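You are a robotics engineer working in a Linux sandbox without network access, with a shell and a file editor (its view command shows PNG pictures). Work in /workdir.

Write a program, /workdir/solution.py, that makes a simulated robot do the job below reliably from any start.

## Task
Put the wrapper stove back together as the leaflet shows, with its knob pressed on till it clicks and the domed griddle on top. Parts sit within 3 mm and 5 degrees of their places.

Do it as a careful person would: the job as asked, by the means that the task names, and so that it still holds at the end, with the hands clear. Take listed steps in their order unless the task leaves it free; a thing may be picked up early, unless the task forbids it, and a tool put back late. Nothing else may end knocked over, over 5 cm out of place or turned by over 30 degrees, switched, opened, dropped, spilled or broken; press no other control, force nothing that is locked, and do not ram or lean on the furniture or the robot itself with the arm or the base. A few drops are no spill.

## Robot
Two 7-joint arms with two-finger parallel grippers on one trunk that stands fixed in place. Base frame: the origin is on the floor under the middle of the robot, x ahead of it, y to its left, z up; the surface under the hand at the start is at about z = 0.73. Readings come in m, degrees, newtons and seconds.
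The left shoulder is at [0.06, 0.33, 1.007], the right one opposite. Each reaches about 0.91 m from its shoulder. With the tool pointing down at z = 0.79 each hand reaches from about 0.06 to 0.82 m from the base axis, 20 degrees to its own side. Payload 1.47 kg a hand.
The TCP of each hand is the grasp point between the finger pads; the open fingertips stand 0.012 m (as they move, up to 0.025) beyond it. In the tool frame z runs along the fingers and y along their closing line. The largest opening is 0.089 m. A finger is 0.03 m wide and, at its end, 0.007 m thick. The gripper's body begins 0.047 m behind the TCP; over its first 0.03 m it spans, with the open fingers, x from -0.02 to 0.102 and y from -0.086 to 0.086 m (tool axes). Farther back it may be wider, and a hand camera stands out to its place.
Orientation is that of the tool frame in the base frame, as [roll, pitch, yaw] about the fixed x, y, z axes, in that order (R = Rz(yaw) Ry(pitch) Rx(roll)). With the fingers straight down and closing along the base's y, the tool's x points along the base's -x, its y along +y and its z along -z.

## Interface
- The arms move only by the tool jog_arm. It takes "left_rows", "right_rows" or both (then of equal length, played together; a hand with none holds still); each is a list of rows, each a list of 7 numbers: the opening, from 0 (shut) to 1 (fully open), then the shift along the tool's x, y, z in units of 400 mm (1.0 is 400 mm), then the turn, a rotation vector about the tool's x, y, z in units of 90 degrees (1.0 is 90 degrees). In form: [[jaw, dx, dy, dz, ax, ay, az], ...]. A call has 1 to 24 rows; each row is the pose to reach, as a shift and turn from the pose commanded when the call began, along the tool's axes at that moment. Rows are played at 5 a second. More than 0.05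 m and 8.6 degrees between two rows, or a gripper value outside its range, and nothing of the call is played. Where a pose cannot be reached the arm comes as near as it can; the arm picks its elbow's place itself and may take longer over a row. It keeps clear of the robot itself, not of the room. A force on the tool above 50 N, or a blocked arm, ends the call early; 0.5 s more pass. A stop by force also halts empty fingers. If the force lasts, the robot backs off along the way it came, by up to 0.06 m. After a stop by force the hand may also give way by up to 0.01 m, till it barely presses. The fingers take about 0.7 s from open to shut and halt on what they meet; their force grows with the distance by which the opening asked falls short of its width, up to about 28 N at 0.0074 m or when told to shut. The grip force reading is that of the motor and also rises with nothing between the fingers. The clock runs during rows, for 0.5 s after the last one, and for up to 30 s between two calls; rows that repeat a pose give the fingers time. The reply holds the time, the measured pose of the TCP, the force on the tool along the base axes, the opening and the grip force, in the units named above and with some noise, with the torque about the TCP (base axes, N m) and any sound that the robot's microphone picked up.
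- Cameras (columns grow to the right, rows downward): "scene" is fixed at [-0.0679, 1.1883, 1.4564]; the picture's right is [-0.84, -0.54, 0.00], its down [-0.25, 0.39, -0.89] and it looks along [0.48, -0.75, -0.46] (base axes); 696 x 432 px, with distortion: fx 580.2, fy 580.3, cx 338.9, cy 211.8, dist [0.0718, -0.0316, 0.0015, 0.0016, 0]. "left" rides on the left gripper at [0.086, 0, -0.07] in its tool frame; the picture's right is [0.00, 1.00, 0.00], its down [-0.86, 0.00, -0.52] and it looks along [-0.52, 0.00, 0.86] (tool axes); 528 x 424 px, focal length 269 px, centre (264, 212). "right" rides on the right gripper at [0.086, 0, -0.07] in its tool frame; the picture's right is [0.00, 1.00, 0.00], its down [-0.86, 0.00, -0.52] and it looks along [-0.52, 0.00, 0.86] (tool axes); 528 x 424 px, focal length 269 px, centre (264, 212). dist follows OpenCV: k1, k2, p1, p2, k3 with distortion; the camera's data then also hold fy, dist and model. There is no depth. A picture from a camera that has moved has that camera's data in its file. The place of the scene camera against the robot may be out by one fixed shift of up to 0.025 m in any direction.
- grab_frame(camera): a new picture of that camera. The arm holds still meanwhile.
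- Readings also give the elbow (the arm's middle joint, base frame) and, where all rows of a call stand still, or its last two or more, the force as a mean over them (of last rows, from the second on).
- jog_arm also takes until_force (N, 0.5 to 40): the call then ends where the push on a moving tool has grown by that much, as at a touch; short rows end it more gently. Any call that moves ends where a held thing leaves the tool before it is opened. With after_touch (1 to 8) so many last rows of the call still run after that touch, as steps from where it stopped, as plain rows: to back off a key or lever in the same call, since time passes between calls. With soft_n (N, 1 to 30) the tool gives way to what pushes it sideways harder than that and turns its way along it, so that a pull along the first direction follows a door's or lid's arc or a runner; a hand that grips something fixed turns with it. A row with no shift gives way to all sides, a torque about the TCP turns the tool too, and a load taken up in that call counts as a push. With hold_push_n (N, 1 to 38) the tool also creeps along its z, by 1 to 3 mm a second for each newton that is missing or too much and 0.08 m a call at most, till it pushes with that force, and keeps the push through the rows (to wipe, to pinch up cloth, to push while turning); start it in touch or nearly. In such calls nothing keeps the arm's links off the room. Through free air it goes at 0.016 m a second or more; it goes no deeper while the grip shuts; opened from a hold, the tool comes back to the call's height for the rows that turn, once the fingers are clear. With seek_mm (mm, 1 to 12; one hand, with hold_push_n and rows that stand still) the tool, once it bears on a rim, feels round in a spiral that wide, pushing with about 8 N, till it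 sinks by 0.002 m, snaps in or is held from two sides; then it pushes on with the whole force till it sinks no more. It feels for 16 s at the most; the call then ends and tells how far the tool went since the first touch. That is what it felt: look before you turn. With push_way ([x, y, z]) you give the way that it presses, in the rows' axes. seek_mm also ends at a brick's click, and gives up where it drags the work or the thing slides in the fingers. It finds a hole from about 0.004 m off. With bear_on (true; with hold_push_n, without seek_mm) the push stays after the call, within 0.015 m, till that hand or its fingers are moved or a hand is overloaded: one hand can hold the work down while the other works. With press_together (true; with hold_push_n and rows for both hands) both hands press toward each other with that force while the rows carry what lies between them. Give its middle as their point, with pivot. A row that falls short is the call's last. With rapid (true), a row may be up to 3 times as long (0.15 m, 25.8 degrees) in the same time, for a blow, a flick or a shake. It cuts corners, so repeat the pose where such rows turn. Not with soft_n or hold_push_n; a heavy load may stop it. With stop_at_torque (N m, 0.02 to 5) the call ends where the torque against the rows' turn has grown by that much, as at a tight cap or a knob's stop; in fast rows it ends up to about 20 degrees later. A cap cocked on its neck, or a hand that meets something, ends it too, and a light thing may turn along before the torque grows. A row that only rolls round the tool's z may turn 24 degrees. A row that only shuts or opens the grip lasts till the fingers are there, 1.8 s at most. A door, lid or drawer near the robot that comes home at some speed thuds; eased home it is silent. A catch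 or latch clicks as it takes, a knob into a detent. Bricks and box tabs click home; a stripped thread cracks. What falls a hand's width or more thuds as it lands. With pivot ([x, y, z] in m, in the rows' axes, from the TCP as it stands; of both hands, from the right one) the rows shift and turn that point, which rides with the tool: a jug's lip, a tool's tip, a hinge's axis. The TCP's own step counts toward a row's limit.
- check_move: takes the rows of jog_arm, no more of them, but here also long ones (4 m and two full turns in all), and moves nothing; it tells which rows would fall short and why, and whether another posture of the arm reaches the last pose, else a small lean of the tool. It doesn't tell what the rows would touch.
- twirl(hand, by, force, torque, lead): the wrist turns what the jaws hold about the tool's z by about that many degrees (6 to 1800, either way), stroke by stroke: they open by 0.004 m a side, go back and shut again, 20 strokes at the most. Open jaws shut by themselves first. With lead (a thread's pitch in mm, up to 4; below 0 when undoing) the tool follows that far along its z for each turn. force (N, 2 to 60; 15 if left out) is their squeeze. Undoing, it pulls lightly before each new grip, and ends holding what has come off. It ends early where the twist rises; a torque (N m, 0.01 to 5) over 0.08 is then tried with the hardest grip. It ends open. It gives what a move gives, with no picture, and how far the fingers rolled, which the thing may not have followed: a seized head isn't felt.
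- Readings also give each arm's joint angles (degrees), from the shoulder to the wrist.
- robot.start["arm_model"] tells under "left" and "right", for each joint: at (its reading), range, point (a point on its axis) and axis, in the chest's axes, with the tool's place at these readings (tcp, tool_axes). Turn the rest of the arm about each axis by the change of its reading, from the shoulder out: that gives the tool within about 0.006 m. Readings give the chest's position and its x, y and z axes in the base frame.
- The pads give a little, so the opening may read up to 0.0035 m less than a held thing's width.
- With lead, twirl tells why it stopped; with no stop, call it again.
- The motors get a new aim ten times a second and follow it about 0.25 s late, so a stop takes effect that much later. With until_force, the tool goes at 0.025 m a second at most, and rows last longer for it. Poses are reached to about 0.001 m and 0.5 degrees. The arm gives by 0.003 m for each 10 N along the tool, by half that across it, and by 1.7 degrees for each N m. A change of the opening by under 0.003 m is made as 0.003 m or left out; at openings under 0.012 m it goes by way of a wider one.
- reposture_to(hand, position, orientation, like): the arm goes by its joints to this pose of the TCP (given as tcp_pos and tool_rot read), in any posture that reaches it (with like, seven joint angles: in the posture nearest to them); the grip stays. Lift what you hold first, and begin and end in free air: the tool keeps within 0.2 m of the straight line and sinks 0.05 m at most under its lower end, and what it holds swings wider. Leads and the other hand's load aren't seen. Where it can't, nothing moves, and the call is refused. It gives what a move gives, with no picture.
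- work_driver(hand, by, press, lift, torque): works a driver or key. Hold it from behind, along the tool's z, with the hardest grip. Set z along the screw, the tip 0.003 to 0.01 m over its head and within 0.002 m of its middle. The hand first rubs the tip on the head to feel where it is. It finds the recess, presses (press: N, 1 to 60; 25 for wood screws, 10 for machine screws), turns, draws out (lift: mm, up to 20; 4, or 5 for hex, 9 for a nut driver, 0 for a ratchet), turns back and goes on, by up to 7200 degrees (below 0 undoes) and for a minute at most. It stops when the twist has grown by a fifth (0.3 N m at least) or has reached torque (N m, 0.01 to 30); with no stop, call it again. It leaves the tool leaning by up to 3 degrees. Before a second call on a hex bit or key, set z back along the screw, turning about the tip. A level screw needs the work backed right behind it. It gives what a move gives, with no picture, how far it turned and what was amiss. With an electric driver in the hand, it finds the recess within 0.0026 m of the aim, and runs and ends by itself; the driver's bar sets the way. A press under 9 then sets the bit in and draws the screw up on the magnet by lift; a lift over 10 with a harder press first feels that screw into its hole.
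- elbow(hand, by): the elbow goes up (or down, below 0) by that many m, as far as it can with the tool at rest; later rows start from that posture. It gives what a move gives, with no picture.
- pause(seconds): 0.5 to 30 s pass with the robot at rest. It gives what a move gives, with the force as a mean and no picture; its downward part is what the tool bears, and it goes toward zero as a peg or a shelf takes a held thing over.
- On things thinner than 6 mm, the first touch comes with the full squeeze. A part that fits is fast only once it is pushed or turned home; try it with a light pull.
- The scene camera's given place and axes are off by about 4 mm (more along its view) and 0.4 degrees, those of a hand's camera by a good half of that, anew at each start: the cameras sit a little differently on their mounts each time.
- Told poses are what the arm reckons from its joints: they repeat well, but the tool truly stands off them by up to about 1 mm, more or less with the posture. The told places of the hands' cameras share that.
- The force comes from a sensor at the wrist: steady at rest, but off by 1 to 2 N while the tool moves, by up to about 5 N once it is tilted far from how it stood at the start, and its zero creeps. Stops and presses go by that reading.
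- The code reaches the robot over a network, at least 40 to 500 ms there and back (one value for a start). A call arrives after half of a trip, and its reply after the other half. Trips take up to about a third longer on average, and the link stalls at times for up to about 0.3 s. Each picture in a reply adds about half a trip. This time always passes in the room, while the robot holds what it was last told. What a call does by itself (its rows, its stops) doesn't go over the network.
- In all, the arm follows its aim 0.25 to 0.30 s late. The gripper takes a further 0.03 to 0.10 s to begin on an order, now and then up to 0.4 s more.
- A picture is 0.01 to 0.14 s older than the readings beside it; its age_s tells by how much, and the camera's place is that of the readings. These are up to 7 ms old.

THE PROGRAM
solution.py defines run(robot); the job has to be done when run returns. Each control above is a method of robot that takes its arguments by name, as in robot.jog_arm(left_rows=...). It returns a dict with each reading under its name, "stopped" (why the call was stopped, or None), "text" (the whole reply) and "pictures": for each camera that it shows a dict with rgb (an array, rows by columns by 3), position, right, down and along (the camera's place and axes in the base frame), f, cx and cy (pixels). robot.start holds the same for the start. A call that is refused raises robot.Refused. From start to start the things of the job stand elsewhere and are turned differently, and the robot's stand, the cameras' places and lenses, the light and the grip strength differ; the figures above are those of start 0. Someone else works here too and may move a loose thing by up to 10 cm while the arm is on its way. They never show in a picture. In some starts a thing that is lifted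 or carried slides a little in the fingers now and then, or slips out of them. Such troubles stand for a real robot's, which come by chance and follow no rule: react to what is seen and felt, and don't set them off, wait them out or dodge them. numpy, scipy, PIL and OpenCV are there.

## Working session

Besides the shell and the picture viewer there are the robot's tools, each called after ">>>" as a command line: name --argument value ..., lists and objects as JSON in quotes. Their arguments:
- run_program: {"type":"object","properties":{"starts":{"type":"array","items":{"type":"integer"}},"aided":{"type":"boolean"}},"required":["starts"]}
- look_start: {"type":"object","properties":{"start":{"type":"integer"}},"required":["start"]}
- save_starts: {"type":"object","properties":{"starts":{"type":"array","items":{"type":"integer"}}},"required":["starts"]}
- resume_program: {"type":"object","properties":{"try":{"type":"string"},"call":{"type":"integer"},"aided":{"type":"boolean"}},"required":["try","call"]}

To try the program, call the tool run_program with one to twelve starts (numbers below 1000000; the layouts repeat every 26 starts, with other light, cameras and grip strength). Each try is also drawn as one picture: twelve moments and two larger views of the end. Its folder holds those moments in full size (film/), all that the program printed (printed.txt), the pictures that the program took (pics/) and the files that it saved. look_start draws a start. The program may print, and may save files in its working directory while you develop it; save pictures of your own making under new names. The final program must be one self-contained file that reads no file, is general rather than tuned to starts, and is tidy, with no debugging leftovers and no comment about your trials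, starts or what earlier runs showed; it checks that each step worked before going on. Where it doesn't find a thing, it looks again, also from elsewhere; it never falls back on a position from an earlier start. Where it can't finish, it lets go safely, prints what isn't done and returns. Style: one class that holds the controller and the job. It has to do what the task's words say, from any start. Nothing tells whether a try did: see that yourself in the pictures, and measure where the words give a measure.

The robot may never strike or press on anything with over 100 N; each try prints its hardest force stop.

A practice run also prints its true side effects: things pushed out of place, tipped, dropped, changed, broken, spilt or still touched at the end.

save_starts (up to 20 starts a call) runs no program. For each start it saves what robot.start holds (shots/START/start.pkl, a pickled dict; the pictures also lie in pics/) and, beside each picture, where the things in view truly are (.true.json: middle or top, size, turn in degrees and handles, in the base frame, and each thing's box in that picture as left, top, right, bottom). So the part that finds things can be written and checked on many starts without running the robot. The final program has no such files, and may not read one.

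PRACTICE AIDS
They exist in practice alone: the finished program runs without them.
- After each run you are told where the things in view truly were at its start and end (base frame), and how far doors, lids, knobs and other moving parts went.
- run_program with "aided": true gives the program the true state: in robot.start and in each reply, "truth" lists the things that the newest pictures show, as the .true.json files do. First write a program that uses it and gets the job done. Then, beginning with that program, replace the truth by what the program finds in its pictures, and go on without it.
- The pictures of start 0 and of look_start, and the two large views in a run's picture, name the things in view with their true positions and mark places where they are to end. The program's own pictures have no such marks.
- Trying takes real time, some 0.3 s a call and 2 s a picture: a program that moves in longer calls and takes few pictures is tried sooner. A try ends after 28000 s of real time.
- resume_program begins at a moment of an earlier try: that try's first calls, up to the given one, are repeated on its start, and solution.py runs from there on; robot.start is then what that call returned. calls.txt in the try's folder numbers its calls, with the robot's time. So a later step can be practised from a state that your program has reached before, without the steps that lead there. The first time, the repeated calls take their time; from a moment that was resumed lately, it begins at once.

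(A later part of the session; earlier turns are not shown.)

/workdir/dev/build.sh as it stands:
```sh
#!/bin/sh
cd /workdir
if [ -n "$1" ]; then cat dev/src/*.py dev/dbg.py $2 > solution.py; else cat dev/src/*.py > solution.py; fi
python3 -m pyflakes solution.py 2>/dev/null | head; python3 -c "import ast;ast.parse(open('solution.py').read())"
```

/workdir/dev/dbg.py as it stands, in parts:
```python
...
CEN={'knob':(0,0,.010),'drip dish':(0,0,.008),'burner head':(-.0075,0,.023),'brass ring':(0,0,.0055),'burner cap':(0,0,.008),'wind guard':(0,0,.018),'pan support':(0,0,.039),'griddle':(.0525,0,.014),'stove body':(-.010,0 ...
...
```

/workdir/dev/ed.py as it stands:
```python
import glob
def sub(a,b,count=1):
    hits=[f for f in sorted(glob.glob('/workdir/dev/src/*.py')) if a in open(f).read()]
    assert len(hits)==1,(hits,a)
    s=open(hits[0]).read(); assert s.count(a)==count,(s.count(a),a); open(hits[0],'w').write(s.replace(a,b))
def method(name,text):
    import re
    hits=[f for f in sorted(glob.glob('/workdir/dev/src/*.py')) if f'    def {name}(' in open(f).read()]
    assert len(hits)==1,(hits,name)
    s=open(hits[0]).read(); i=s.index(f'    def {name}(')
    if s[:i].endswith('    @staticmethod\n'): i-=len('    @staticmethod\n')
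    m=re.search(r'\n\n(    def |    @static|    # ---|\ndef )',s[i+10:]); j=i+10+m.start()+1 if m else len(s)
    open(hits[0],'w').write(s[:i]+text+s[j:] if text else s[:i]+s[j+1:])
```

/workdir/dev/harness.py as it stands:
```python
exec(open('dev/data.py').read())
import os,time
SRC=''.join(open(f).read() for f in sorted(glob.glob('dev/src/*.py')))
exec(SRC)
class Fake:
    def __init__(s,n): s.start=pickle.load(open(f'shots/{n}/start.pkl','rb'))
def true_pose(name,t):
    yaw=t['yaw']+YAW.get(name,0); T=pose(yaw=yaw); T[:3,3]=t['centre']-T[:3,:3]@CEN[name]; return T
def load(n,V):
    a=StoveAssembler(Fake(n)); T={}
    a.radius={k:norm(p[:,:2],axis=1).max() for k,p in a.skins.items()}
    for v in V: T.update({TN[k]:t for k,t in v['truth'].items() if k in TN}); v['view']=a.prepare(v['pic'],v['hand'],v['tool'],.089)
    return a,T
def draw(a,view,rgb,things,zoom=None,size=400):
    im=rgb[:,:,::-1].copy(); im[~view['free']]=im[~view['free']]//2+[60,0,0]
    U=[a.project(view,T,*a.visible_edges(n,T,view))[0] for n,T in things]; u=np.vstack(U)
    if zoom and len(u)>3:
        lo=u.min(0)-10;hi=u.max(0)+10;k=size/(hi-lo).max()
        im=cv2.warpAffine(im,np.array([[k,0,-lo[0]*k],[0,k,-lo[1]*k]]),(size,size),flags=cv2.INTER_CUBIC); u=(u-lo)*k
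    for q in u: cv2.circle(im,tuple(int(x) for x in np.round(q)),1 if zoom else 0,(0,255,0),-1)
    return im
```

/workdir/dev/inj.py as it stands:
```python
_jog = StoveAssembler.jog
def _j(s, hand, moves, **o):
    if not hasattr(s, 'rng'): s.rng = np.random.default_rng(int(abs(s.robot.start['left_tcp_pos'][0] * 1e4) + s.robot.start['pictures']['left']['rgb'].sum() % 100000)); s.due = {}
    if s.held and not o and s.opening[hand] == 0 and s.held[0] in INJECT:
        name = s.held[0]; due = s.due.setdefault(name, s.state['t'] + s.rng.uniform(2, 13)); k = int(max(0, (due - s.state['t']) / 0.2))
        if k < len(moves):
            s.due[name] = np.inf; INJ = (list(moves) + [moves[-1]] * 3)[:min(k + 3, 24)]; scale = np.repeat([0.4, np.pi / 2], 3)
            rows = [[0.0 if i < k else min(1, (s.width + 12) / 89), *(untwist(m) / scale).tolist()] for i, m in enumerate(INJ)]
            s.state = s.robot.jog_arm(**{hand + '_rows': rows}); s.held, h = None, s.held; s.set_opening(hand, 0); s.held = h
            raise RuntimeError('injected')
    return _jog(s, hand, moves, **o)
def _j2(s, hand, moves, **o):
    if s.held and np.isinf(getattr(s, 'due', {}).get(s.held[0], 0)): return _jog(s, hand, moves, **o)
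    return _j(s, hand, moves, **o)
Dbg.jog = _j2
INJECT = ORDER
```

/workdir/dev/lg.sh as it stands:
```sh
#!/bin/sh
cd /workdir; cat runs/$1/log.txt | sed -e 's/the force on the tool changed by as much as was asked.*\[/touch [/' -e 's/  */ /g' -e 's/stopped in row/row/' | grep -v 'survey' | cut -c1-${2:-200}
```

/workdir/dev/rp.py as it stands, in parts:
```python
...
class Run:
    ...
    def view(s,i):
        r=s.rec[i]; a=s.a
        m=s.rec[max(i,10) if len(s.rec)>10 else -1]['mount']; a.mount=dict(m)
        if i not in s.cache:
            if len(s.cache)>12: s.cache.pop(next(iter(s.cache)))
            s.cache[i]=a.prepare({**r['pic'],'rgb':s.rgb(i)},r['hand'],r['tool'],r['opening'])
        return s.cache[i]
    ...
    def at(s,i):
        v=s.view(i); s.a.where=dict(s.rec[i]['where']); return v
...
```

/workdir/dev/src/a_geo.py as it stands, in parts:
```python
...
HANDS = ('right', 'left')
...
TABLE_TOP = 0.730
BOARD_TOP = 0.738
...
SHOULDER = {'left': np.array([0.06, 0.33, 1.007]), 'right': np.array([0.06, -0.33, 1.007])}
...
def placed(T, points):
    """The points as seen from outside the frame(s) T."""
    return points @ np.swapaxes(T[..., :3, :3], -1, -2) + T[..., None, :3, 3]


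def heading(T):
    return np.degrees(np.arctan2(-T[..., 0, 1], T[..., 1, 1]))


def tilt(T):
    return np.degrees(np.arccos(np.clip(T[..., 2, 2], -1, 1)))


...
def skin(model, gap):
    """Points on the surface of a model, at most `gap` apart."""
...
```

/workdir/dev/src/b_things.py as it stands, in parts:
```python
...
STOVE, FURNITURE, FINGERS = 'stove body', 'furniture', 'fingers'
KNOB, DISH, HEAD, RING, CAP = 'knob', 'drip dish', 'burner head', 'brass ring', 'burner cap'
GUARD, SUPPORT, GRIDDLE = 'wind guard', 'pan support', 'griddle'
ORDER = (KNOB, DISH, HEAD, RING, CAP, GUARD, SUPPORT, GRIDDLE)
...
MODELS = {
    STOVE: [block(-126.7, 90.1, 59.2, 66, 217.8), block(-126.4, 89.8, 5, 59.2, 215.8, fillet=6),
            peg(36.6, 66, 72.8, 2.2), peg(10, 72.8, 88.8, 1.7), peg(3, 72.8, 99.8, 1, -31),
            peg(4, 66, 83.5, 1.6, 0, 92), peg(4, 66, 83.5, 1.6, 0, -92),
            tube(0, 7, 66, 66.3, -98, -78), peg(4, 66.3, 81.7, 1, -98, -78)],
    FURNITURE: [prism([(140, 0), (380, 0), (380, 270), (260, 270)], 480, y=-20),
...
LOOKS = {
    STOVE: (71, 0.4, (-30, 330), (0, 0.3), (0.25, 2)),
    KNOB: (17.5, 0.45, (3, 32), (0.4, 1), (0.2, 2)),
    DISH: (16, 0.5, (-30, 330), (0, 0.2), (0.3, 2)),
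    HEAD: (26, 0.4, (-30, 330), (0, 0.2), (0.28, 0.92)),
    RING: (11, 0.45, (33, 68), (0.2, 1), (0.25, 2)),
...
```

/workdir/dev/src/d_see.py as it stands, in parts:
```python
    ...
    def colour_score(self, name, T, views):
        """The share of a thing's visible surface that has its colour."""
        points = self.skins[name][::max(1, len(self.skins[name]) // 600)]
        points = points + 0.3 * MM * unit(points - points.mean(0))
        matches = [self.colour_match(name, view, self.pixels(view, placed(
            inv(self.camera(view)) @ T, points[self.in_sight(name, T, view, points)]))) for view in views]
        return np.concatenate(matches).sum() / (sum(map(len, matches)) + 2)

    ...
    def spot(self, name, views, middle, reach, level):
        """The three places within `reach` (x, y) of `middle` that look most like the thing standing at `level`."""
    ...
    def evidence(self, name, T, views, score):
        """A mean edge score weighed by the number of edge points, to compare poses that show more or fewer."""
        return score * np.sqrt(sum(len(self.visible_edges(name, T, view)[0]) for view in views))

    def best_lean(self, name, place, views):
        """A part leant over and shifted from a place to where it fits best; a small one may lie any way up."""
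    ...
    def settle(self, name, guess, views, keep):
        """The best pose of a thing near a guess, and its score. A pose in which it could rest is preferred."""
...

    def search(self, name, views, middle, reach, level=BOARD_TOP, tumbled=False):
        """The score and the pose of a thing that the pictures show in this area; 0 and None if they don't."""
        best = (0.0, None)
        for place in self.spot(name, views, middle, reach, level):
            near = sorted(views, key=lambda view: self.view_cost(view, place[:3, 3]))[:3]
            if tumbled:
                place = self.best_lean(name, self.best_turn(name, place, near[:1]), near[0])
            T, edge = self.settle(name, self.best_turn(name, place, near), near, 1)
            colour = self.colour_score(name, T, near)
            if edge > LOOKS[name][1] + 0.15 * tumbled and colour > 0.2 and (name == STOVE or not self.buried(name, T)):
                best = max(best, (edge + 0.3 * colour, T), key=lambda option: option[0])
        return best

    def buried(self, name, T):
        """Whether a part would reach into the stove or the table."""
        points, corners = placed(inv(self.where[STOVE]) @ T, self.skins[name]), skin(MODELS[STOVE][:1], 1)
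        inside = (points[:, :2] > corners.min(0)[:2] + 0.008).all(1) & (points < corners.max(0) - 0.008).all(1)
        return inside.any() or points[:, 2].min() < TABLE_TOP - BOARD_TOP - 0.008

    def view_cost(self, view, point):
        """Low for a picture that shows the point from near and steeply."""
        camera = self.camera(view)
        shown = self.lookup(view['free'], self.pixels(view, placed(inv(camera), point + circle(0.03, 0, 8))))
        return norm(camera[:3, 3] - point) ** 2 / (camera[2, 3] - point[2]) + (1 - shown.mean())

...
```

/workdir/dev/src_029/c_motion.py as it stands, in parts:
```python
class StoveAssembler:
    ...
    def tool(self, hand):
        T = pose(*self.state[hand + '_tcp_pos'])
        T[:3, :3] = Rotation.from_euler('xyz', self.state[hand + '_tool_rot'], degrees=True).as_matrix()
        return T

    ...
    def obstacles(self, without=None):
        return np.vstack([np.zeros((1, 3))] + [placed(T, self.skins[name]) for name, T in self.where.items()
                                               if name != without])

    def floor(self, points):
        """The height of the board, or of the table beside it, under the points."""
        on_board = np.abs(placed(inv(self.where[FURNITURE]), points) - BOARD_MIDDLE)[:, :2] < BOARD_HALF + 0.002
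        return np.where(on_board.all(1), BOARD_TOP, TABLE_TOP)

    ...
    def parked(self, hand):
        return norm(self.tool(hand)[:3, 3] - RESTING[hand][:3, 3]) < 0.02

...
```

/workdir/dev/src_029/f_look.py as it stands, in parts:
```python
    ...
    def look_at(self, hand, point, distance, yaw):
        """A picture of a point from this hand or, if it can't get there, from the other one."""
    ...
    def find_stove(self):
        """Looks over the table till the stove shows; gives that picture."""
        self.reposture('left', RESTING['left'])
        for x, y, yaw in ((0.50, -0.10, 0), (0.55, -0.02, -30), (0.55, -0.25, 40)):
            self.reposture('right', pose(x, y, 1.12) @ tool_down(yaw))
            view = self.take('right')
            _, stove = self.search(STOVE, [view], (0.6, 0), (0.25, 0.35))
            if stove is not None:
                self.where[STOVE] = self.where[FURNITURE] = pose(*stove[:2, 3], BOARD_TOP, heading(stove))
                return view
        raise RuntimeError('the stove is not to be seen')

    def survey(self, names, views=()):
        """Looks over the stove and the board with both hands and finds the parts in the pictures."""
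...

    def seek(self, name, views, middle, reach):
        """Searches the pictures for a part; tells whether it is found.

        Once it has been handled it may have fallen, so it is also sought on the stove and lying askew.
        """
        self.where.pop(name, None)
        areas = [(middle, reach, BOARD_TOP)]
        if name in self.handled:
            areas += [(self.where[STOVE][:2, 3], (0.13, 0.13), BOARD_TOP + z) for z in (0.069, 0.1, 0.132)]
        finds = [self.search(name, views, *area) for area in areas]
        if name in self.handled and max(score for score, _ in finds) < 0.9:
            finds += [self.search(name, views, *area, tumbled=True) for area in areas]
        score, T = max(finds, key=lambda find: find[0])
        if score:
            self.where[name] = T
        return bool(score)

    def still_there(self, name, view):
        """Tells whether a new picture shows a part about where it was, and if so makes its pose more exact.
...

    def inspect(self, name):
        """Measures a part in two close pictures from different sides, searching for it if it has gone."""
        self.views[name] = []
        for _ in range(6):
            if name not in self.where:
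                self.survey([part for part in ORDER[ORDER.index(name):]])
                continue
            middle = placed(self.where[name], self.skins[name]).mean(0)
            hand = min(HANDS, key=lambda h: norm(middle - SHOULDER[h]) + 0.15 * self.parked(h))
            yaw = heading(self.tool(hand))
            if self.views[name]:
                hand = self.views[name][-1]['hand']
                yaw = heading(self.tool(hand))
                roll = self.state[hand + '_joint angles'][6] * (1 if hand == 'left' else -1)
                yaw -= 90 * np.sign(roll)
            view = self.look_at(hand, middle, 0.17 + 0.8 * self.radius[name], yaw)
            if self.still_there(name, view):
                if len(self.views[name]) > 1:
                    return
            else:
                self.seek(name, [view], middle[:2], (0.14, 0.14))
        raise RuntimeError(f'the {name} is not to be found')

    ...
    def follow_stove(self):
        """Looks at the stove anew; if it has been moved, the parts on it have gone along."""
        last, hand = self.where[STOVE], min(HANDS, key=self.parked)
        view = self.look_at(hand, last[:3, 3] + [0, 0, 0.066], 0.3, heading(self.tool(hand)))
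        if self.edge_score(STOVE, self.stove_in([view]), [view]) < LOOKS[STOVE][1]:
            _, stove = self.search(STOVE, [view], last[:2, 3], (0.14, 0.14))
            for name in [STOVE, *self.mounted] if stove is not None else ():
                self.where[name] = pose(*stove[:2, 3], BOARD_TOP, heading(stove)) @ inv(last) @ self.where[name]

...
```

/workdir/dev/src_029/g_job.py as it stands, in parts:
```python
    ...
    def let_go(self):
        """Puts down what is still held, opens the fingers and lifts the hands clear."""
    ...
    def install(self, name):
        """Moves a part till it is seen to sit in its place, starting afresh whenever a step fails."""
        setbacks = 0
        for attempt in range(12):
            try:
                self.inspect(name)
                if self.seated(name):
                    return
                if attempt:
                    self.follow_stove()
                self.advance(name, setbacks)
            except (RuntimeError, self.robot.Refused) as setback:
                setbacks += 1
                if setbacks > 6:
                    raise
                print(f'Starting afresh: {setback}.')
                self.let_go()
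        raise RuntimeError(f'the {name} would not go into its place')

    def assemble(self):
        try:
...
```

```bash
cd /workdir; cat > dev/t18.py <<'E'
# all candidates of the tumbled search, true and false
import sys
exec(open('dev/rp.py').read())
cases=pickle.load(open('dev/tumb.pkl','rb')); R=None
cases=[c for c in cases if c[1]==sys.argv[3]]
for d,name,L in cases[int(sys.argv[1])::int(sys.argv[2])]:
    if R is None or R.d!=d: R=None; R=Run(d)
    a=R.a; a.handled={name}
    for idx in (L[:1],L[:2])[:len(L)]:
        i=idx[0]; V=[R.view(j) for j in idx]; v=R.at(i); a.where.pop(name,None); c=np.array(R.rec[i]['truth'][name]['centre']); t=R.rec[i]['truth'][name]; out=[]
        tree=cKDTree(a.obstacles(name))
        for mid,re,lv in [(c[:2]+[.03,.02],(.14,.14),BOARD_TOP),(a.where[STOVE][:2,3],(.13,.13),BOARD_TOP+.069)]:
            for p in a.spot(name,V,mid,re,lv):
                T,sc=a.settle(name,a.best_lean(name,p,V),V,1); col=a.colour_score(name,T,V); pts=placed(T,a.skins[name])
                gap=min((pts[:,2]-a.floor(pts)).min(),tree.query(pts)[0].min())*1e3
                e=norm(placed(T,np.array([CEN[name]]))[0]-c)*1e3
                if sc>.4 and col>.2 and not a.buried(name,T): out.append(f"{'T' if e<18 else 'f'}{e:.0f} s{sc:.2f} c{col:.2f} g{gap:.0f} n{a.evidence(name,T,V,1)**2/len(V):.0f}")
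        print(d[1:],t['tilt'],len(idx),' | '.join(out),flush=True)
E
export OMP_NUM_THREADS=1 OPENBLAS_NUM_THREADS=1; (ulimit -v 2000000; timeout 560 python3 dev/t18.py 0 2 'burner head' > dev/o0.txt 2>&1 & timeout 560 python3 dev/t18.py 1 2 'burner head' > dev/o1.txt 2>&1; wait); cat dev/o0.txt dev/o1.txt
```

```text
27_start4 90 1 T14 s0.53 c0.97 g-14 n131 | f167 s0.54 c0.37 g17 n107 | f162 s0.59 c0.68 g1 n87 | f208 s0.41 c0.52 g19 n149
27_start4 90 2 T1 s0.58 c0.95 g-1 n128 | f167 s0.54 c0.37 g17 n54 | f164 s0.62 c0.61 g5 n46 | f208 s0.41 c0.52 g19 n74
27_start5 133 1 T4 s0.51 c0.99 g-1 n154 | T5 s0.54 c0.99 g-1 n153 | f210 s0.87 c0.61 g0 n84 | f199 s0.45 c0.78 g3 n76 | f205 s0.82 c0.51 g2 n71
27_start5 133 2 T6 s0.54 c0.99 g1 n148 | T8 s0.52 c0.99 g4 n148 | f299 s0.55 c0.51 g30 n47 | f325 s0.40 c0.82 g12 n80
29_start50 90 1 T15 s0.64 c0.97 g-14 n143 | T1 s0.63 c0.98 g-0 n153 | T1 s0.63 c0.98 g-0 n153
29_start50 90 2 T1 s0.64 c0.99 g0 n154 | T1 s0.64 c0.99 g0 n154 | T1 s0.64 c0.99 g0 n154 | f103 s0.42 c0.28 g1 n114
29_start51 14 1 T1 s0.69 c0.89 g1 n175 | f111 s0.51 c0.91 g18 n161
29_start51 14 2 T1 s0.69 c0.88 g1 n173 | f116 s0.45 c0.89 g12 n132
27_start5 133 1 T1 s0.53 c0.99 g1 n145 | T1 s0.53 c0.99 g1 n145 | T1 s0.52 c0.99 g1 n145 | f165 s0.73 c0.74 g16 n55 | f184 s0.86 c0.88 g4 n53
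29_start47 28 1 T2 s0.62 c0.95 g1 n181 | T2 s0.62 c0.95 g1 n181
29_start47 28 2 T1 s0.60 c0.97 g1 n180 | T1 s0.61 c0.97 g1 n180
29_start50 90 1 f71 s0.52 c0.99 g5 n155 | f83 s0.53 c0.32 g2 n145 | f78 s0.55 c0.98 g28 n148 | f90 s0.52 c0.40 g6 n157
29_start50 90 2 T2 s0.69 c0.95 g-1 n144 | T2 s0.69 c0.95 g-1 n144 | T2 s0.69 c0.95 g-1 n144 | f108 s0.49 c0.50 g1 n118
29_start52 90 1 T15 s0.57 c0.96 g-11 n146 | T15 s0.56 c0.97 g-13 n147 | f131 s0.45 c0.67 g1 n145 | f82 s0.61 c0.68 g6 n150
29_start52 90 2 f81 s0.40 c0.75 g7 n115 | f121 s0.42 c0.52 g0 n116
```

```bash
cd /workdir; cat > dev/e4.py <<'E'
import sys; sys.path.insert(0,'dev')
from ed import *
method('search','''    def search(self, name, views, middle, reach, level=BOARD_TOP, tumbled=False):
        """The poses in this area in which the pictures show a thing, each with its weight and its edge score."""
        finds = []
        for place in self.spot(name, views, middle, reach, level):
            near = sorted(views, key=lambda view: self.view_cost(view, place[:3, 3]))[:3]
            T, edge = self.settle(name, (self.best_lean if tumbled else self.best_turn)(name, place, near), near, 1)
            colour = self.colour_score(name, T, near)
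            if edge > LOOKS[name][1] + 0.08 * tumbled and colour > 0.2 and (name == STOVE or self.plausible(name, T)):
                finds.append(dict(pose=T, edge=edge, weight=self.evidence(name, T, near, edge) * colour))
        return finds

    @staticmethod
    def likeliest(finds):
        return max(finds, key=lambda find: find['weight'])['pose']
''')
method('buried','''    def plausible(self, name, T):
        """Whether a part would neither reach into the stove or the table nor hang in the air."""
        points, corners = placed(T, self.skins[name]), skin(MODELS[STOVE][:1], 1)
        local = placed(inv(self.where[STOVE]), points)
        inside = (local[:, :2] > corners.min(0)[:2] + 0.008).all(1) & (local < corners.max(0) - 0.008).all(1)
        gap = min((points[:, 2] - self.floor(points)).min(), cKDTree(self.obstacles(name)).query(points)[0].min())
        return not inside.any() and points[:, 2].min() > TABLE_TOP - 0.008 and gap < 0.012
''')
method('seek','''    def seek(self, name, views, middle, reach):
        """Searches the pictures for a part; tells whether it is found.

        Once it has been handled it may have fallen, so it is also sought on the stove and lying askew.
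        """
        self.where.pop(name, None)
        areas = [(middle, reach, BOARD_TOP)]
        if name in self.handled:
            areas += [(self.where[STOVE][:2, 3], (0.13, 0.13), BOARD_TOP + z) for z in (0.069, 0.1, 0.132)]
        finds = [find for area in areas for find in self.search(name, views, *area)]
        for area in areas[:2] if name in self.handled else ():
            if not any(find['edge'] > LOOKS[name][1] + 0.22 for find in finds):
                finds += self.search(name, views, *area, tumbled=True)
        if finds:
            self.where[name] = self.likeliest(finds)
        return bool(finds)
''')
sub('''            _, stove = self.search(STOVE, [view], (0.6, 0), (0.25, 0.35))
            if stove is not None:
''','''            finds = self.search(STOVE, [view], (0.6, 0), (0.25, 0.35))
            if finds:
                stove = self.likeliest(finds)
''')
sub('''            _, stove = self.search(STOVE, [view], last[:2, 3], (0.14, 0.14))
            for name in [STOVE, *self.mounted] if stove is not None else ():
''','''            finds = self.search(STOVE, [view], last[:2, 3], (0.14, 0.14))
            for name in [STOVE, *self.mounted] if finds else ():
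                stove = self.likeliest(finds)
''')
method('inspect','''    def inspect(self, name):
        """Measures a part in two close pictures from different sides, searching for it if it has gone."""
        self.views[name], looks = [], []
        for _ in range(7):
            if name in self.where:
                middle = placed(self.where[name], self.skins[name]).mean(0)
            elif len(looks) != 1:
                self.survey(ORDER[ORDER.index(name):])
                looks = []
                continue
            hand = min(HANDS, key=lambda h: norm(middle - SHOULDER[h]) + 0.15 * self.parked(h))
            hand = looks[-1]['hand'] if looks else hand
            unwind = np.sign(self.state[hand + '_joint angles'][6]) * (1 if hand == 'right' else -1)
            yaw = heading(self.tool(hand)) + 90 * unwind * bool(looks)
            distance = 0.17 + 0.8 * self.radius[name] + 0.08 * (name not in self.where)
            looks.append(self.look_at(hand, middle, distance, yaw))
            if name not in self.where or not self.still_there(name, looks[-1]):
                self.seek(name, looks[-2:], middle[:2], (0.14, 0.14))
            elif len(self.views[name]) > 1:
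                return
        raise RuntimeError(f'the {name} is not to be found')
''')
sub('''                print(f'Starting afresh: {setback}.')
                self.let_go()
''','''                print(f'Starting afresh: {setback}.')
                self.let_go()
                if setbacks % 3 == 0:
                    self.where.pop(name, None)
''')
E
python3 dev/e4.py; cat > dev/t19.py <<'E'
# initial survey on recorded runs
import sys
exec(open('dev/rp.py').read())
D=[d for d in sorted(os.listdir('runs')) if d[:3] in sys.argv[3].split(',')]
for d in D[int(sys.argv[1])::int(sys.argv[2])]:
    R=Run(d); a=R.a; V=[R.view(i) for i in range(9)]; R.at(9); tr={}; t0=time.time()
    for i in range(9): tr.update(R.rec[i]['truth'])
    a.where={k:a.where[k] for k in (STOVE,FURNITURE)}; out=[]
    f=a.search(STOVE,V[:1],(.6,0),(.25,.35)); e=inv(a.likeliest(f))@a.where[STOVE]
    if norm(e[:3,3])>.01 or abs(heading(e))>2: out.append('STOVE')
    for n in sorted(ORDER,key=a.radius.get,reverse=True):
        if not a.seek(n,V,a.where[STOVE][:2,3],(.3,.65)): out.append(n+' none'); continue
        T=a.where[n]; e=norm(placed(T,np.array([CEN[n]]))[0]-tr[n]['centre'])*1e3
        if e>4: out.append(f'{n} {e:.0f}')
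    print(d,out,f'{time.time()-t0:.0f}s',flush=True); del R,V,a
E
export OMP_NUM_THREADS=1 OPENBLAS_NUM_THREADS=1; (ulimit -v 2000000; timeout 560 python3 dev/t19.py 0 2 022,023,029 > dev/o0.txt 2>&1 & timeout 560 python3 dev/t19.py 1 2 022,023,029 > dev/o1.txt 2>&1; wait); cat dev/o0.txt dev/o1.txt | sed 's/_start/:/' | tr '\n' ';'
```

```text
022:17 [] 56s;022:28 [] 53s;022:31 [] 51s;022:35 [] 44s;022:37 [] 46s;022:41 [] 43s;023:12 [] 50s;023:16 [] 49s;023:24 [] 49s;023:4 [] 59s;022:26 [] 52s;022:30 [] 54s;022:32 [] 54s;022:36 [] 45s;022:38 [] 43s;022:42 [] 44s;023:15 [] 48s;023:18 [] 47s;023:37 [] 51s;023:43 ['knob 6'] 64s;
```

```bash
cd /workdir; export OMP_NUM_THREADS=1 OPENBLAS_NUM_THREADS=1; (ulimit -v 2000000; timeout 560 python3 dev/t19.py 1 1 029 > dev/o0.txt 2>&1 & timeout 300 python3 -m cProfile -s cumtime dev/t19.py 0 100 029 > dev/o1.txt 2>&1; wait); cat dev/o0.txt| tr '\n' ';'; head -1 dev/o1.txt; grep '<string>' dev/o1.txt | head -24 | cut -c1-100
```

```text
029_start48 [] 53s;029_start49 [] 51s;029_start50 [] 50s;029_start51 [] 48s;029_start52 [] 43s;029_start53 [] 40s;029_start54 [] 41s;029_start47 [] 68s
        9    0.015    0.002   68.420    7.602 <string>:870(search)
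        8    0.000    0.000   65.064    8.133 <string>:1115(seek)
       27    0.007    0.000   46.752    1.732 <string>:809(settle)
     3157    0.188    0.000   43.576    0.014 <string>:624(visible_edges)
       62    0.011    0.000   41.437    0.668 <string>:698(best_fit)
      141    0.310    0.002   32.129    0.228 <string>:672(refine)
     2670    0.024    0.000   30.520    0.011 <string>:676(<genexpr>)
     1965    1.052    0.001   30.496    0.016 <string>:652(edge_offsets)
     3157    1.421    0.000   24.441    0.008 <string>:174(edges)
     3232    0.391    0.000   19.010    0.006 <string>:614(in_sight)
    13629    3.305    0.000   18.388    0.001 <string>:147(sharp_edges)
     4918    5.310    0.001   17.009    0.003 <string>:192(hidden)
      278    0.035    0.000   14.846    0.053 <string>:685(promise)
        9    0.862    0.096   14.479    1.609 <string>:715(spot)
       36    0.003    0.000   10.718    0.298 <string>:753(best_turn)
      292    0.016    0.000    5.590    0.019 <string>:728(gather)
      141    0.009    0.000    5.131    0.036 <string>:634(edge_score)
    39219    0.513    0.000    4.840    0.000 <string>:110(sides)
   164560    1.306    0.000    4.315    0.000 <string>:30(unit)
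   117111    2.783    0.000    3.225    0.000 <string>:65(placed)
     6106    1.499    0.000    3.130    0.001 <string>:602(lookup)
       83    0.613    0.007    2.955    0.036 <string>:587(edge_flow)
   140246    0.988    0.000    2.566    0.000 <string>:34(dot)
      148    0.376    0.003    2.197    0.015 <string>:639(colour_match)
```

```bash
cd /workdir; cat > dev/t20.py <<'E'
# the whole seek on tumbled cases
import sys
exec(open('dev/rp.py').read())
cases=[(d,n,L[:1]) for d,n,L in pickle.load(open('dev/tumb.pkl','rb')) if d>'027' and (d>'029' or n==HEAD)]
cases+=[('029_start49',SUPPORT,list(range(73,81))),('029_start52',SUPPORT,list(range(70,78))),('029_start51',GRIDDLE,list(range(91,99))),('027_start5',HEAD,list(range(49,57))),('027_start4',HEAD,[47])]
R=None
for d,name,idx in cases[int(sys.argv[1])::int(sys.argv[2])]:
    if R is None or R.d!=d: R=None; R=Run(d)
    a=R.a; a.handled={name}; V=[R.view(j) for j in idx]; R.at(idx[-1]); t=[R.rec[i]['truth'][name] for i in idx if name in R.rec[i]['truth']][0]; c=np.array(t['centre']); t0=time.time()
    ok=a.seek(name,V,*((c[:2]+[.03,.02],(.14,.14)) if len(V)<3 else (a.where[STOVE][:2,3],(.3,.65))))
    T=a.where.get(name)
    print(d[1:],name,t['tilt'],len(idx),ok and f"{norm(placed(T,np.array([CEN[name]]))[0]-c)*1e3:.0f}mm tilt {tilt(T):.0f}",f'{time.time()-t0:.0f}s',flush=True)
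E
export OMP_NUM_THREADS=1 OPENBLAS_NUM_THREADS=1; (ulimit -v 2000000; timeout 1500 python3 dev/t20.py 0 2 > dev/o0.txt 2>&1 & timeout 1500 python3 dev/t20.py 1 2 > dev/o1.txt 2>&1; wait); sort dev/o0.txt dev/o1.txt
```

```text
Still running in the background as job /tmp/bash_jobs.1000/c8f3ca7f68f3 (pid 8480).
```

```bash
cd /workdir; cat /tmp/bash_jobs.1000/c8f3ca7f68f3/stdout
```

```text
27_start4 burner head 0 1 1mm tilt 0 37s
27_start4 burner head 90 1 14mm tilt 90 41s
27_start5 burner head 133 1 1mm tilt 133 31s
27_start5 burner head 133 1 5mm tilt 128 36s
27_start5 burner head 133 8 1mm tilt 132 107s
29_start47 burner head 28 1 2mm tilt 28 37s
29_start47 wind guard 28 1 1mm tilt 27 171s
29_start48 pan support 12 1 3mm tilt 12 243s
29_start49 brass ring 19 1 1mm tilt 20 3s
29_start49 griddle 12 1 2mm tilt 11 11s
29_start49 pan support 29 1 1mm tilt 29 131s
29_start49 pan support 29 8 1mm tilt 29 197s
29_start50 burner cap 35 1 0mm tilt 35 3s
29_start50 burner head 90 1 1mm tilt 90 33s
29_start50 burner head 90 1 71mm tilt 116 55s
29_start51 burner head 14 1 1mm tilt 14 7s
29_start51 griddle 23 1 1mm tilt 23 141s
29_start51 griddle 23 8 1mm tilt 23 193s
29_start52 burner head 90 1 17mm tilt 88 51s
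29_start52 pan support 25 1 2mm tilt 25 119s
29_start52 pan support 25 8 1mm tilt 25 194s
29_start53 knob 22 1 1mm tilt 20 2s
29_start53 wind guard 45 1 0mm tilt 45 70s
```

```bash
cd /workdir; dev/build.sh dbg dev/inj.py
```

```text
(no output)
```

>>> run_program --starts '[55,56,57,58,59,60,61,62]' --aided true

```text
start 55: the program ran to its end; ended at 980 s after 376 calls; force stops 0; side effects: none; picture: runs/030_start55/film.png
truly, at the start (base frame, m): drip dish middle [0.505, 0.244, 0.746], turned -90.0 degrees; burner head middle [0.73, -0.169, 0.761], turned 179.0 degrees; brass flame ring middle [0.615, -0.148, 0.743], turned -90.0 degrees; burner cap middle [0.418, -0.143, 0.744], turned 82.0 degrees; red wind guard middle [0.497, 0.409, 0.756], turned -90.0 degrees; pan support middle [0.675, 0.367, 0.777], turned -90.0 degrees; domed wrapper griddle middle [0.685, -0.346, 0.752], turned 14.0 degrees; gas knob middle [0.43, -0.025, 0.748], turned 116.0 degrees; stove body middle [0.628, 0.037, 0.788], turned -90.0 degrees; white prep board middle [0.595, 0.037, 0.734], turned -90.0 degrees
truly, at the end (base frame, m): drip dish middle [0.638, 0.038, 0.812], turned -105.0 degrees; pan support middle [0.638, 0.037, 0.843], turned -90.0 degrees; domed wrapper griddle middle [0.638, 0.091, 0.886], turned 90.0 degrees; gas knob middle [0.54, -0.041, 0.816], turned 105.0 degrees
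Starting afresh: injected.
Starting afresh: injected.
Starting afresh: injected.
Starting afresh: injected.
Starting afresh: injected.
Starting afresh: injected.
The stove is put together.

start 56: the program ran to its end; ended at 1105 s after 480 calls; force stops 0; side effects: none; picture: runs/030_start56/film.png
truly, at the start (base frame, m): drip dish middle [0.493, 0.108, 0.746], turned 96.0 degrees; burner head middle [0.703, -0.298, 0.761], turned -90.0 degrees; brass flame ring middle [0.598, -0.271, 0.743], turned -9.0 degrees; burner cap middle [0.624, -0.36, 0.746], turned -89.0 degrees; red wind guard middle [0.477, 0.346, 0.754], turned 100.0 degrees; pan support middle [0.655, 0.322, 0.777], turned -93.0 degrees; domed wrapper griddle middle [0.619, -0.519, 0.752], turned -164.0 degrees; gas knob middle [0.471, -0.303, 0.748], turned 25.0 degrees; stove body middle [0.628, -0.113, 0.788], turned -90.0 degrees; white prep board middle [0.595, -0.113, 0.734], turned -90.0 degrees
truly, at the end (base frame, m): drip dish middle [0.636, -0.114, 0.812], turned 67.0 degrees; burner head middle [0.629, -0.115, 0.834], turned -91.0 degrees; brass flame ring middle [0.636, -0.115, 0.84], turned 36.0 degrees; burner cap middle [0.636, -0.115, 0.854], turned -73.0 degrees; red wind guard middle [0.637, -0.114, 0.826], turned -21.0 degrees; pan support middle [0.636, -0.114, 0.843], turned -90.0 degrees; domed wrapper griddle middle [0.637, -0.061, 0.886], turned 90.0 degrees; gas knob middle [0.537, -0.191, 0.816], turned 49.0 degrees
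Starting afresh: injected.
Starting afresh: the knob has slid too far in the fingers.
Starting afresh: the knob has been moved.
Starting afresh: injected.
Starting afresh: the right arm was held up: stopped in row 5 (right hand): the held thing left the tool; the commanded pose is now the measured one.
Starting afresh: injected.
Starting afresh: injected.
Starting afresh: injected.
Starting afresh: injected.
The stove is put together.

start 57: the program ran to its end; ended at 1247 s after 490 calls; force stops 0; side effects: none; picture: runs/030_start57/film.png
truly, at the start (base frame, m): drip dish middle [0.574, 0.034, 0.746], turned 175.0 degrees; burner head middle [0.638, -0.4, 0.761], turned -179.0 degrees; brass flame ring middle [0.557, -0.391, 0.743], turned -74.0 degrees; burner cap middle [0.383, -0.352, 0.746], turned 150.0 degrees; red wind guard middle [0.446, 0.27, 0.756], turned 25.0 degrees; pan support middle [0.669, 0.242, 0.776], turned -83.0 degrees; domed wrapper griddle middle [0.58, -0.582, 0.752], turned -14.0 degrees; gas knob middle [0.385, -0.216, 0.748], turned 0.0 degrees; stove body middle [0.578, -0.163, 0.788], turned -90.0 degrees; white prep board middle [0.545, -0.163, 0.734], turned -90.0 degrees
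truly, at the end (base frame, m): drip dish middle [0.599, -0.175, 0.812], turned 155.0 degrees; burner head middle [0.592, -0.174, 0.834], turned -96.0 degrees; brass flame ring middle [0.6, -0.174, 0.84], turned -47.0 degrees; burner cap middle [0.6, -0.174, 0.854], turned -108.0 degrees; red wind guard middle [0.599, -0.175, 0.826], turned -24.0 degrees; pan support middle [0.6, -0.174, 0.843], turned -96.0 degrees; domed wrapper griddle middle [0.532, -0.149, 0.887], turned 175.0 degrees; gas knob middle [0.494, -0.242, 0.816], turned 17.0 degrees; stove body middle [0.59, -0.174, 0.788], turned -96.0 degrees; white prep board middle [0.545, -0.163, 0.734], turned -90.0 degrees
Starting afresh: injected.
Starting afresh: the knob has been moved.
Starting afresh: the right arm was held up: stopped in row 7 (right hand): the held thing left the tool; the commanded pose is now the measured one.
Starting afresh: injected.
Starting afresh: injected.
Starting afresh: injected.
Starting afresh: injected.
Starting afresh: the right arm was held up: stopped in row 7 (right hand): the held thing left the tool; the commanded pose is now the measured one.
Starting afresh: injected.
Starting afresh: injected.
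Starting afresh: injected.
Starting afresh: the right arm was held up: it fell short.
The stove is put together.

start 58: the program ran to its end; ended at 951 s after 359 calls; force stops 0; side effects: none; picture: runs/030_start58/film.png
truly, at the start (base frame, m): drip dish middle [0.455, 0.194, 0.746], turned -90.0 degrees; burner head middle [0.634, -0.206, 0.761], turned 142.0 degrees; brass flame ring middle [0.38, -0.192, 0.743], turned -62.0 degrees; burner cap middle [0.557, -0.185, 0.746], turned 102.0 degrees; red wind guard middle [0.439, 0.405, 0.756], turned 171.0 degrees; pan support middle [0.686, 0.392, 0.776], turned -6.0 degrees; domed wrapper griddle middle [0.567, -0.358, 0.752], turned 180.0 degrees; gas knob middle [0.388, -0.051, 0.748], turned -40.0 degrees; stove body middle [0.578, -0.013, 0.788], turned -90.0 degrees; white prep board middle [0.545, -0.013, 0.734], turned -90.0 degrees
truly, at the end (base frame, m): pan support middle [0.588, -0.013, 0.843], turned -90.0 degrees; domed wrapper griddle middle [0.589, 0.04, 0.886], turned 90.0 degrees; gas knob middle [0.49, -0.091, 0.816], turned -55.0 degrees
Starting afresh: injected.
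Starting afresh: injected.
Starting afresh: injected.
Starting afresh: injected.
Starting afresh: injected.
Starting afresh: injected.
The stove is put together.

start 59: the program ran to its end; ended at 988 s after 402 calls; force stops 0; side effects: none; picture: runs/030_start59/film.png
truly, at the start (base frame, m): drip dish middle [0.505, 0.094, 0.746], turned -90.0 degrees; burner head middle [0.696, -0.303, 0.761], turned 174.0 degrees; brass flame ring middle [0.421, -0.115, 0.743], turned -130.0 degrees; burner cap middle [0.437, -0.372, 0.746], turned 34.0 degrees; red wind guard middle [0.466, 0.263, 0.756], turned -90.0 degrees; pan support middle [0.738, 0.269, 0.777], turned 39.0 degrees; domed wrapper griddle middle [0.688, -0.524, 0.752], turned -41.0 degrees; gas knob middle [0.631, -0.32, 0.748], turned 162.0 degrees; stove body middle [0.628, -0.113, 0.788], turned -90.0 degrees; white prep board middle [0.595, -0.113, 0.734], turned -90.0 degrees
truly, at the end (base frame, m): drip dish middle [0.638, -0.114, 0.812], turned 168.0 degrees; burner head middle [0.631, -0.113, 0.834], turned -90.0 degrees; brass flame ring middle [0.638, -0.113, 0.84], turned -175.0 degrees; burner cap middle [0.638, -0.113, 0.854], turned 63.0 degrees; red wind guard middle [0.638, -0.114, 0.826], turned -130.0 degrees; pan support middle [0.638, -0.113, 0.843], turned 90.0 degrees; domed wrapper griddle middle [0.638, -0.06, 0.886], turned 89.0 degrees; gas knob middle [0.54, -0.191, 0.816], turned -168.0 degrees
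Starting afresh: injected.
Starting afresh: injected.
Starting afresh: injected.
Starting afresh: injected.
Starting afresh: injected.
The stove is put together.

start 60: the program ran to its end; ended at 863 s after 311 calls; force stops 0; side effects: none; picture: runs/030_start60/film.png
truly, at the start (base frame, m): drip dish middle [0.476, 0.194, 0.746], turned -94.0 degrees; burner head middle [0.73, -0.224, 0.761], turned 6.0 degrees; brass flame ring middle [0.418, -0.184, 0.742], turned 108.0 degrees; burner cap middle [0.421, -0.107, 0.745], turned 177.0 degrees; red wind guard middle [0.482, 0.357, 0.756], turned -176.0 degrees; pan support middle [0.713, 0.339, 0.777], turned -121.0 degrees; domed wrapper griddle middle [0.736, -0.461, 0.747], turned -38.0 degrees; gas knob middle [0.434, -0.044, 0.748], turned -97.0 degrees; stove body middle [0.628, -0.013, 0.788], turned -90.0 degrees; white prep board middle [0.595, -0.013, 0.734], turned -90.0 degrees
truly, at the end (base frame, m): drip dish middle [0.637, -0.013, 0.812], turned -107.0 degrees; burner head middle [0.63, -0.013, 0.834], turned -89.0 degrees; brass flame ring middle [0.638, -0.013, 0.84], turned -102.0 degrees; burner cap middle [0.626, -0.062, 0.822], turned -72.0 degrees; red wind guard middle [0.482, 0.357, 0.756], turned -176.0 degrees; pan support middle [0.713, 0.339, 0.777], turned -121.0 degrees; domed wrapper griddle middle [0.736, -0.461, 0.747], turned -38.0 degrees; gas knob middle [0.54, -0.091, 0.816], turned -111.0 degrees
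Starting afresh: injected.
Starting afresh: injected.
Starting afresh: injected.
Starting afresh: the burner cap lies where no hand can take it.
Starting afresh: the burner cap lies where no hand can take it.
Starting afresh: the burner cap lies where no hand can take it.
Starting afresh: the burner cap lies where no hand can take it.
Starting afresh: the burner cap lies where no hand can take it.
Giving up: the burner cap lies where no hand can take it. Not in place: burner cap, wind guard, pan support, griddle.

start 61: the program ran to its end; ended at 1123 s after 451 calls; force stops 0; side effects: none; picture: runs/030_start61/film.png
truly, at the start (base frame, m): drip dish middle [0.555, 0.094, 0.746], turned -90.0 degrees; burner head middle [0.753, -0.298, 0.761], turned -90.0 degrees; brass flame ring middle [0.652, -0.272, 0.743], turned 78.0 degrees; burner cap middle [0.483, -0.225, 0.746], turned -97.0 degrees; red wind guard middle [0.513, 0.319, 0.754], turned -83.0 degrees; pan support middle [0.799, 0.245, 0.777], turned -117.0 degrees; domed wrapper griddle middle [0.681, -0.488, 0.752], turned 82.0 degrees; gas knob middle [0.535, -0.481, 0.748], turned 71.0 degrees; stove body middle [0.678, -0.113, 0.788], turned -90.0 degrees; white prep board middle [0.645, -0.113, 0.734], turned -90.0 degrees
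truly, at the end (base frame, m): drip dish middle [0.688, -0.113, 0.812], turned -105.0 degrees; red wind guard middle [0.689, -0.114, 0.826], turned -128.0 degrees; pan support middle [0.689, -0.113, 0.843], turned -90.0 degrees; domed wrapper griddle middle [0.689, -0.061, 0.886], turned 90.0 degrees; gas knob middle [0.59, -0.191, 0.816], turned 99.0 degrees
Starting afresh: injected.
Starting afresh: injected.
Starting afresh: injected.
Starting afresh: injected.
Starting afresh: injected.
Starting afresh: injected.
Starting afresh: the pan support has been moved.
Starting afresh: injected.
The stove is put together.

start 62: the program ran to its end; ended at 1112 s after 419 calls; force stops 0; side effects: none; picture: runs/030_start62/film.png
truly, at the start (base frame, m): drip dish middle [0.505, 0.094, 0.746], turned -90.0 degrees; burner head middle [0.715, -0.276, 0.761], turned -142.0 degrees; brass flame ring middle [0.433, -0.24, 0.743], turned -53.0 degrees; burner cap middle [0.527, -0.258, 0.746], turned -90.0 degrees; red wind guard middle [0.466, 0.282, 0.756], turned 29.0 degrees; pan support middle [0.731, 0.265, 0.777], turned 84.0 degrees; domed wrapper griddle middle [0.656, -0.515, 0.752], turned 94.0 degrees; gas knob middle [0.434, -0.38, 0.748], turned 30.0 degrees; stove body middle [0.628, -0.113, 0.788], turned -90.0 degrees; white prep board middle [0.595, -0.113, 0.734], turned -90.0 degrees
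truly, at the end (base frame, m): drip dish middle [0.638, -0.114, 0.812], turned -105.0 degrees; burner head middle [0.631, -0.113, 0.834], turned -91.0 degrees; brass flame ring middle [0.638, -0.113, 0.84], turned -54.0 degrees; burner cap middle [0.639, -0.113, 0.854], turned -78.0 degrees; red wind guard middle [0.637, -0.113, 0.826], turned -8.0 degrees; pan support middle [0.638, -0.113, 0.843], turned 90.0 degrees; domed wrapper griddle middle [0.638, -0.06, 0.886], turned 89.0 degrees; gas knob middle [0.54, -0.191, 0.816], turned 55.0 degrees
Starting afresh: injected.
Starting afresh: injected.
Starting afresh: injected.
Starting afresh: injected.
Starting afresh: injected.
Starting afresh: the burner cap lies where no hand can take it.
Starting afresh: injected.
Starting afresh: injected.
Starting afresh: injected.
The stove is put together.
```

```bash
cd /workdir; dev/lg.sh 030_start57 170 | tail -42
```

```text
 call 407 row 6 (left hand): touch []
[407 t1012 p96] lower gap 0.2 xy [-0.4 -0. ] F [2.3, 0.2, -2.8] w 0.0539
[415 t1030 p97] see pan support right True sc 0.73 col 0.57 tilt 0 z 804.0 err [0.2 0.3 0. 0. 0.4]
[417 t1036 p98] see pan support right True sc 0.73 col 0.65 tilt 0 z 804.1 err [0.2 0.3 0.1 0. 0.4]
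[417 t1036 p98] seated pan support True [0.1 0.2 0.1] tilt 0.0 yaw 0.3 TRUE off [-0. 0. -0. -0. -0.]
[419 t1048 p99] see griddle right True sc 0.90 col 0.85 tilt 0 z 737.9 err [ 0.6 0.7 -0.1 0. 0.1]
[422 t1053 p100] see griddle right True sc 0.84 col 0.84 tilt 0 z 737.8 err [ 0.8 0.6 -0.2 0. 0.2]
[422 t1053 p100] CARRY griddle right yaw 76>-180 pitch -0>0 [ 530. -569. 738.] > [ 588. -163. 872.]
[425 t1060 p101] see griddle right True sc 0.73 col 0.81 tilt 0 z 738.2 err [0.4 0.9 0.2 0.1 0. ]
[428 t1067 p101] lower gap -0.4 xy [ 0.7 -0.4] F [0.0, -0.1, -0.2] w 0.0889
 call 432 ['heard: thud']
[433 t1077 p101] DROP griddle 0.0 after 8.5s moved [ 17. 121. 154.] at [ -43. -285. 154.]
[433 t1077 p101] LETGO RuntimeError: injected
[437 t1083 p102] LANDED griddle [ 11. -318. 14.] tilt 0
[437 t1083 p102] see griddle right False sc -0.01 col 0.54 tilt 0 z 738.0 err [-3.6 49.1 0. 0. 10.4]
[437 t1083 p102] seek griddle True [ 0.6 0.4 -0. 0. 0.5]
[439 t1097 p103] see griddle right True sc 0.92 col 0.85 tilt 0 z 737.9 err [ 0.5 1.1 -0.1 0. 0.4]
[441 t1102 p104] see griddle right True sc 0.88 col 0.85 tilt 0 z 737.7 err [ 0.4 0.9 -0.3 0. 0.5]
[443 t1108 p105] follow [0. 0.] [0.4 0.1 0. 0. 0.1]
[443 t1108 p105] CARRY griddle right yaw 98>-180 pitch -0>0 [ 548. -487. 738.] > [ 588. -163. 872.]
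[446 t1115 p106] see griddle right True sc 0.61 col 0.82 tilt 0 z 737.8 err [ 0.2 0.8 -0.1 0.1 0.5]
[449 t1124 p106] lower gap 0.7 xy [-0.1 -0.1] F [0.3, -0.1, -0.4] w 0.0889
[454 t1135 p106] LETGO RuntimeError: the right arm was held up: it fell short
 call 455 row 12 (right hand): the held thing left the tool; the commanded pose is now the measured one []
 call 456 row 8 (right hand): touch []
[456 t1141 p106] lower gap 154.1 xy [-0.1 -3.4] F [0.1, -0.1, 1.0] w 0.0
[460 t1147 p107] see griddle right False sc 0.12 col 0.50 tilt 3 z 884.1 err [ -3.5 22.2 9.5 -53.3 11. ]
[460 t1147 p107] seek griddle True [ 0.3 0.7 -1.4 -0.7 23.1]
[462 t1181 p108] see griddle right True sc 0.75 col 0.82 tilt 56 z 842.8 err [ 0. 0.1 -0.1 -0.4 23.1]
[464 t1186 p109] see griddle right True sc 0.76 col 0.88 tilt 56 z 843.4 err [-0.1 0.2 0.5 -0.3 23.2]
[466 t1190 p110] follow [-4.1 9.3] [-6.7 10.5 0. 0. 90.1]
[466 t1190 p110] CARRY griddle right yaw 138>-96 pitch 37>8 [ 592. -259. 843.] > [ 584. -154. 872.]
[469 t1198 p111] see griddle right True sc 0.66 col 0.91 tilt 56 z 843.6 err [-0.2 0.1 0.7 -0.2 23.2]
[472 t1205 p111] lower gap -0.3 xy [0.1 0.3] F [0.4, 0.0, -0.1] w 0.0889
[478 t1217 p112] held griddle slide [ 1.1 0. -0.5] [ 0.2 -0.2 0.5] sc 0.71/0.63 err [ 0.2 1.1 1.6 -0.5 -0.2] stove [-6.8 10.3 0.1 0.1 90.2] rel [ 6.9 -9.2]
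 call 480 row 14 (right hand): touch []
[480 t1222 p112] lower gap 1.7 xy [0.1 0.4] F [-0.3, -0.3, -2.6] w 0.0819
[484 t1228 p113] see griddle right True sc 0.75 col 0.83 tilt 0 z 871.7 err [ 0.4 1.3 -1.3 0. -0.3]
[486 t1234 p114] see griddle right True sc 0.79 col 0.94 tilt 0 z 871.8 err [ 0.5 1.2 -1.2 0. -0.2]
[486 t1234 p114] seated griddle True [-0.3 -1. 0.2] tilt 0.0 yaw 0.6 TRUE off [-68. -27.5 1.4 -0. 85. ]
[486 t1234 p114] LETGO NoneType: None
[490 t1247 p114] END 532.705405059
```

```bash
cd /workdir; dev/lg.sh 030_start60 150 | grep -A12 'LANDED burner cap' | head -20; dev/lg.sh 030_start62 150 | grep -B6 -A8 'no hand can'
```

```text
[210 t538 p46] LANDED burner cap [-12. -49. 84.] tilt 159
[210 t538 p46] see burner cap right False sc 0.41 col 0.16 tilt 0 z 856.8 err [ -1.3 45. 42.8 -159. 0. ]
[210 t538 p46] seek burner cap True [-0.6 2.3 2.8 -3.5 0. ]
[212 t568 p47] see burner cap right True sc 0.78 col 0.58 tilt 164 z 829.3 err [ 0.4 1.1 -0.4 5.1 0. ]
[215 t574 p48] see burner cap right True sc 0.82 col 0.76 tilt 160 z 829.2 err [-0.3 0.7 -0.3 0.8 0. ]
[217 t578 p49] follow [0. 0.] [-0.5 0.3 0. 0. 0.1]
[217 t578 p49] LETGO RuntimeError: the burner cap lies where no hand can take it
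[221 t589 p50] see burner cap right True sc 0.82 col 0.79 tilt 158 z 829.0 err [-0.1 0.5 -0.4 -1.4 0. ]
[223 t594 p51] see burner cap right True sc 0.77 col 0.50 tilt 157 z 829.5 err [ 0. 0.5 0.1 -1.8 0. ]
[223 t594 p51] seated burner cap False [-11.4 -45.7 -16.3] tilt 157.2 yaw -2.6 TRUE off [-12. -49. -31.8 159. -0. ]
[225 t597 p52] follow [0. 0.] [-0.5 0.3 0. 0. 0.1]
[225 t597 p52] LETGO RuntimeError: the burner cap lies where no hand can take it
[254 t697 p61] see burner cap right True sc 0.63 col 0.74 tilt 159 z 828.9 err [ 0. 0.9 -0.6 -0.4 0. ]
[237 t597 p55] LANDED burner cap [-56. -71. 74.] tilt 0
[237 t597 p55] see burner cap right False sc 0.15 col 0.12 tilt 0 z 846.1 err [24.6 29.7 42.1 0. 0. ]
[237 t597 p55] seek burner cap True [-0.4 -0.6 1.8 1. 0. ]
[239 t605 p56] see burner cap right True sc 0.86 col 0.60 tilt 2 z 805.1 err [-0.8 -0.4 1.1 2.1 0. ]
[241 t610 p57] see burner cap right True sc 0.90 col 0.46 tilt 23 z 807.4 err [-0.9 0.3 2.7 23.4 0. ]
[243 t614 p58] follow [0. 0.] [-0.1 -0.5 0. 0. 0.1]
[243 t614 p58] LETGO RuntimeError: the burner cap lies where no hand can take it
[247 t630 p59] see burner cap right True sc 0.90 col 0.46 tilt 22 z 807.7 err [-1. 0.1 3.1 22.3 0. ]
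[249 t635 p60] see burner cap right True sc 0.84 col 0.65 tilt 3 z 805.2 err [-0.8 -0.7 1.1 3. 0. ]
[251 t639 p61] follow [0. 0.] [-0.1 -0.5 0. 0. 0.1]
[251 t639 p61] CARRY burner cap right yaw -138>-135 pitch -14>-15 [ 581. -186. 805.] > [ 638. -113. 846.]
[254 t647 p62] see burner cap right True sc 0.82 col 0.81 tilt 1 z 804.7 err [-0.7 -0.7 0.7 1.4 0. ]
[257 t655 p62] lower gap 0.3 xy [-0.2 0.4] F [0.5, -0.3, 0.4] w 0.052
[261 t662 p63] held burner cap slide [-0.5 -0. 0.3] [0.2 0.1 0. ] sc 0.77/0.90 err [-0.4 -0.6 0.3 -0.7 0. ] stove [-0.1 -1. 0.2 0. -0. ] rel [-0.3 0.5
 call 263 row 14 (right hand): touch []
```

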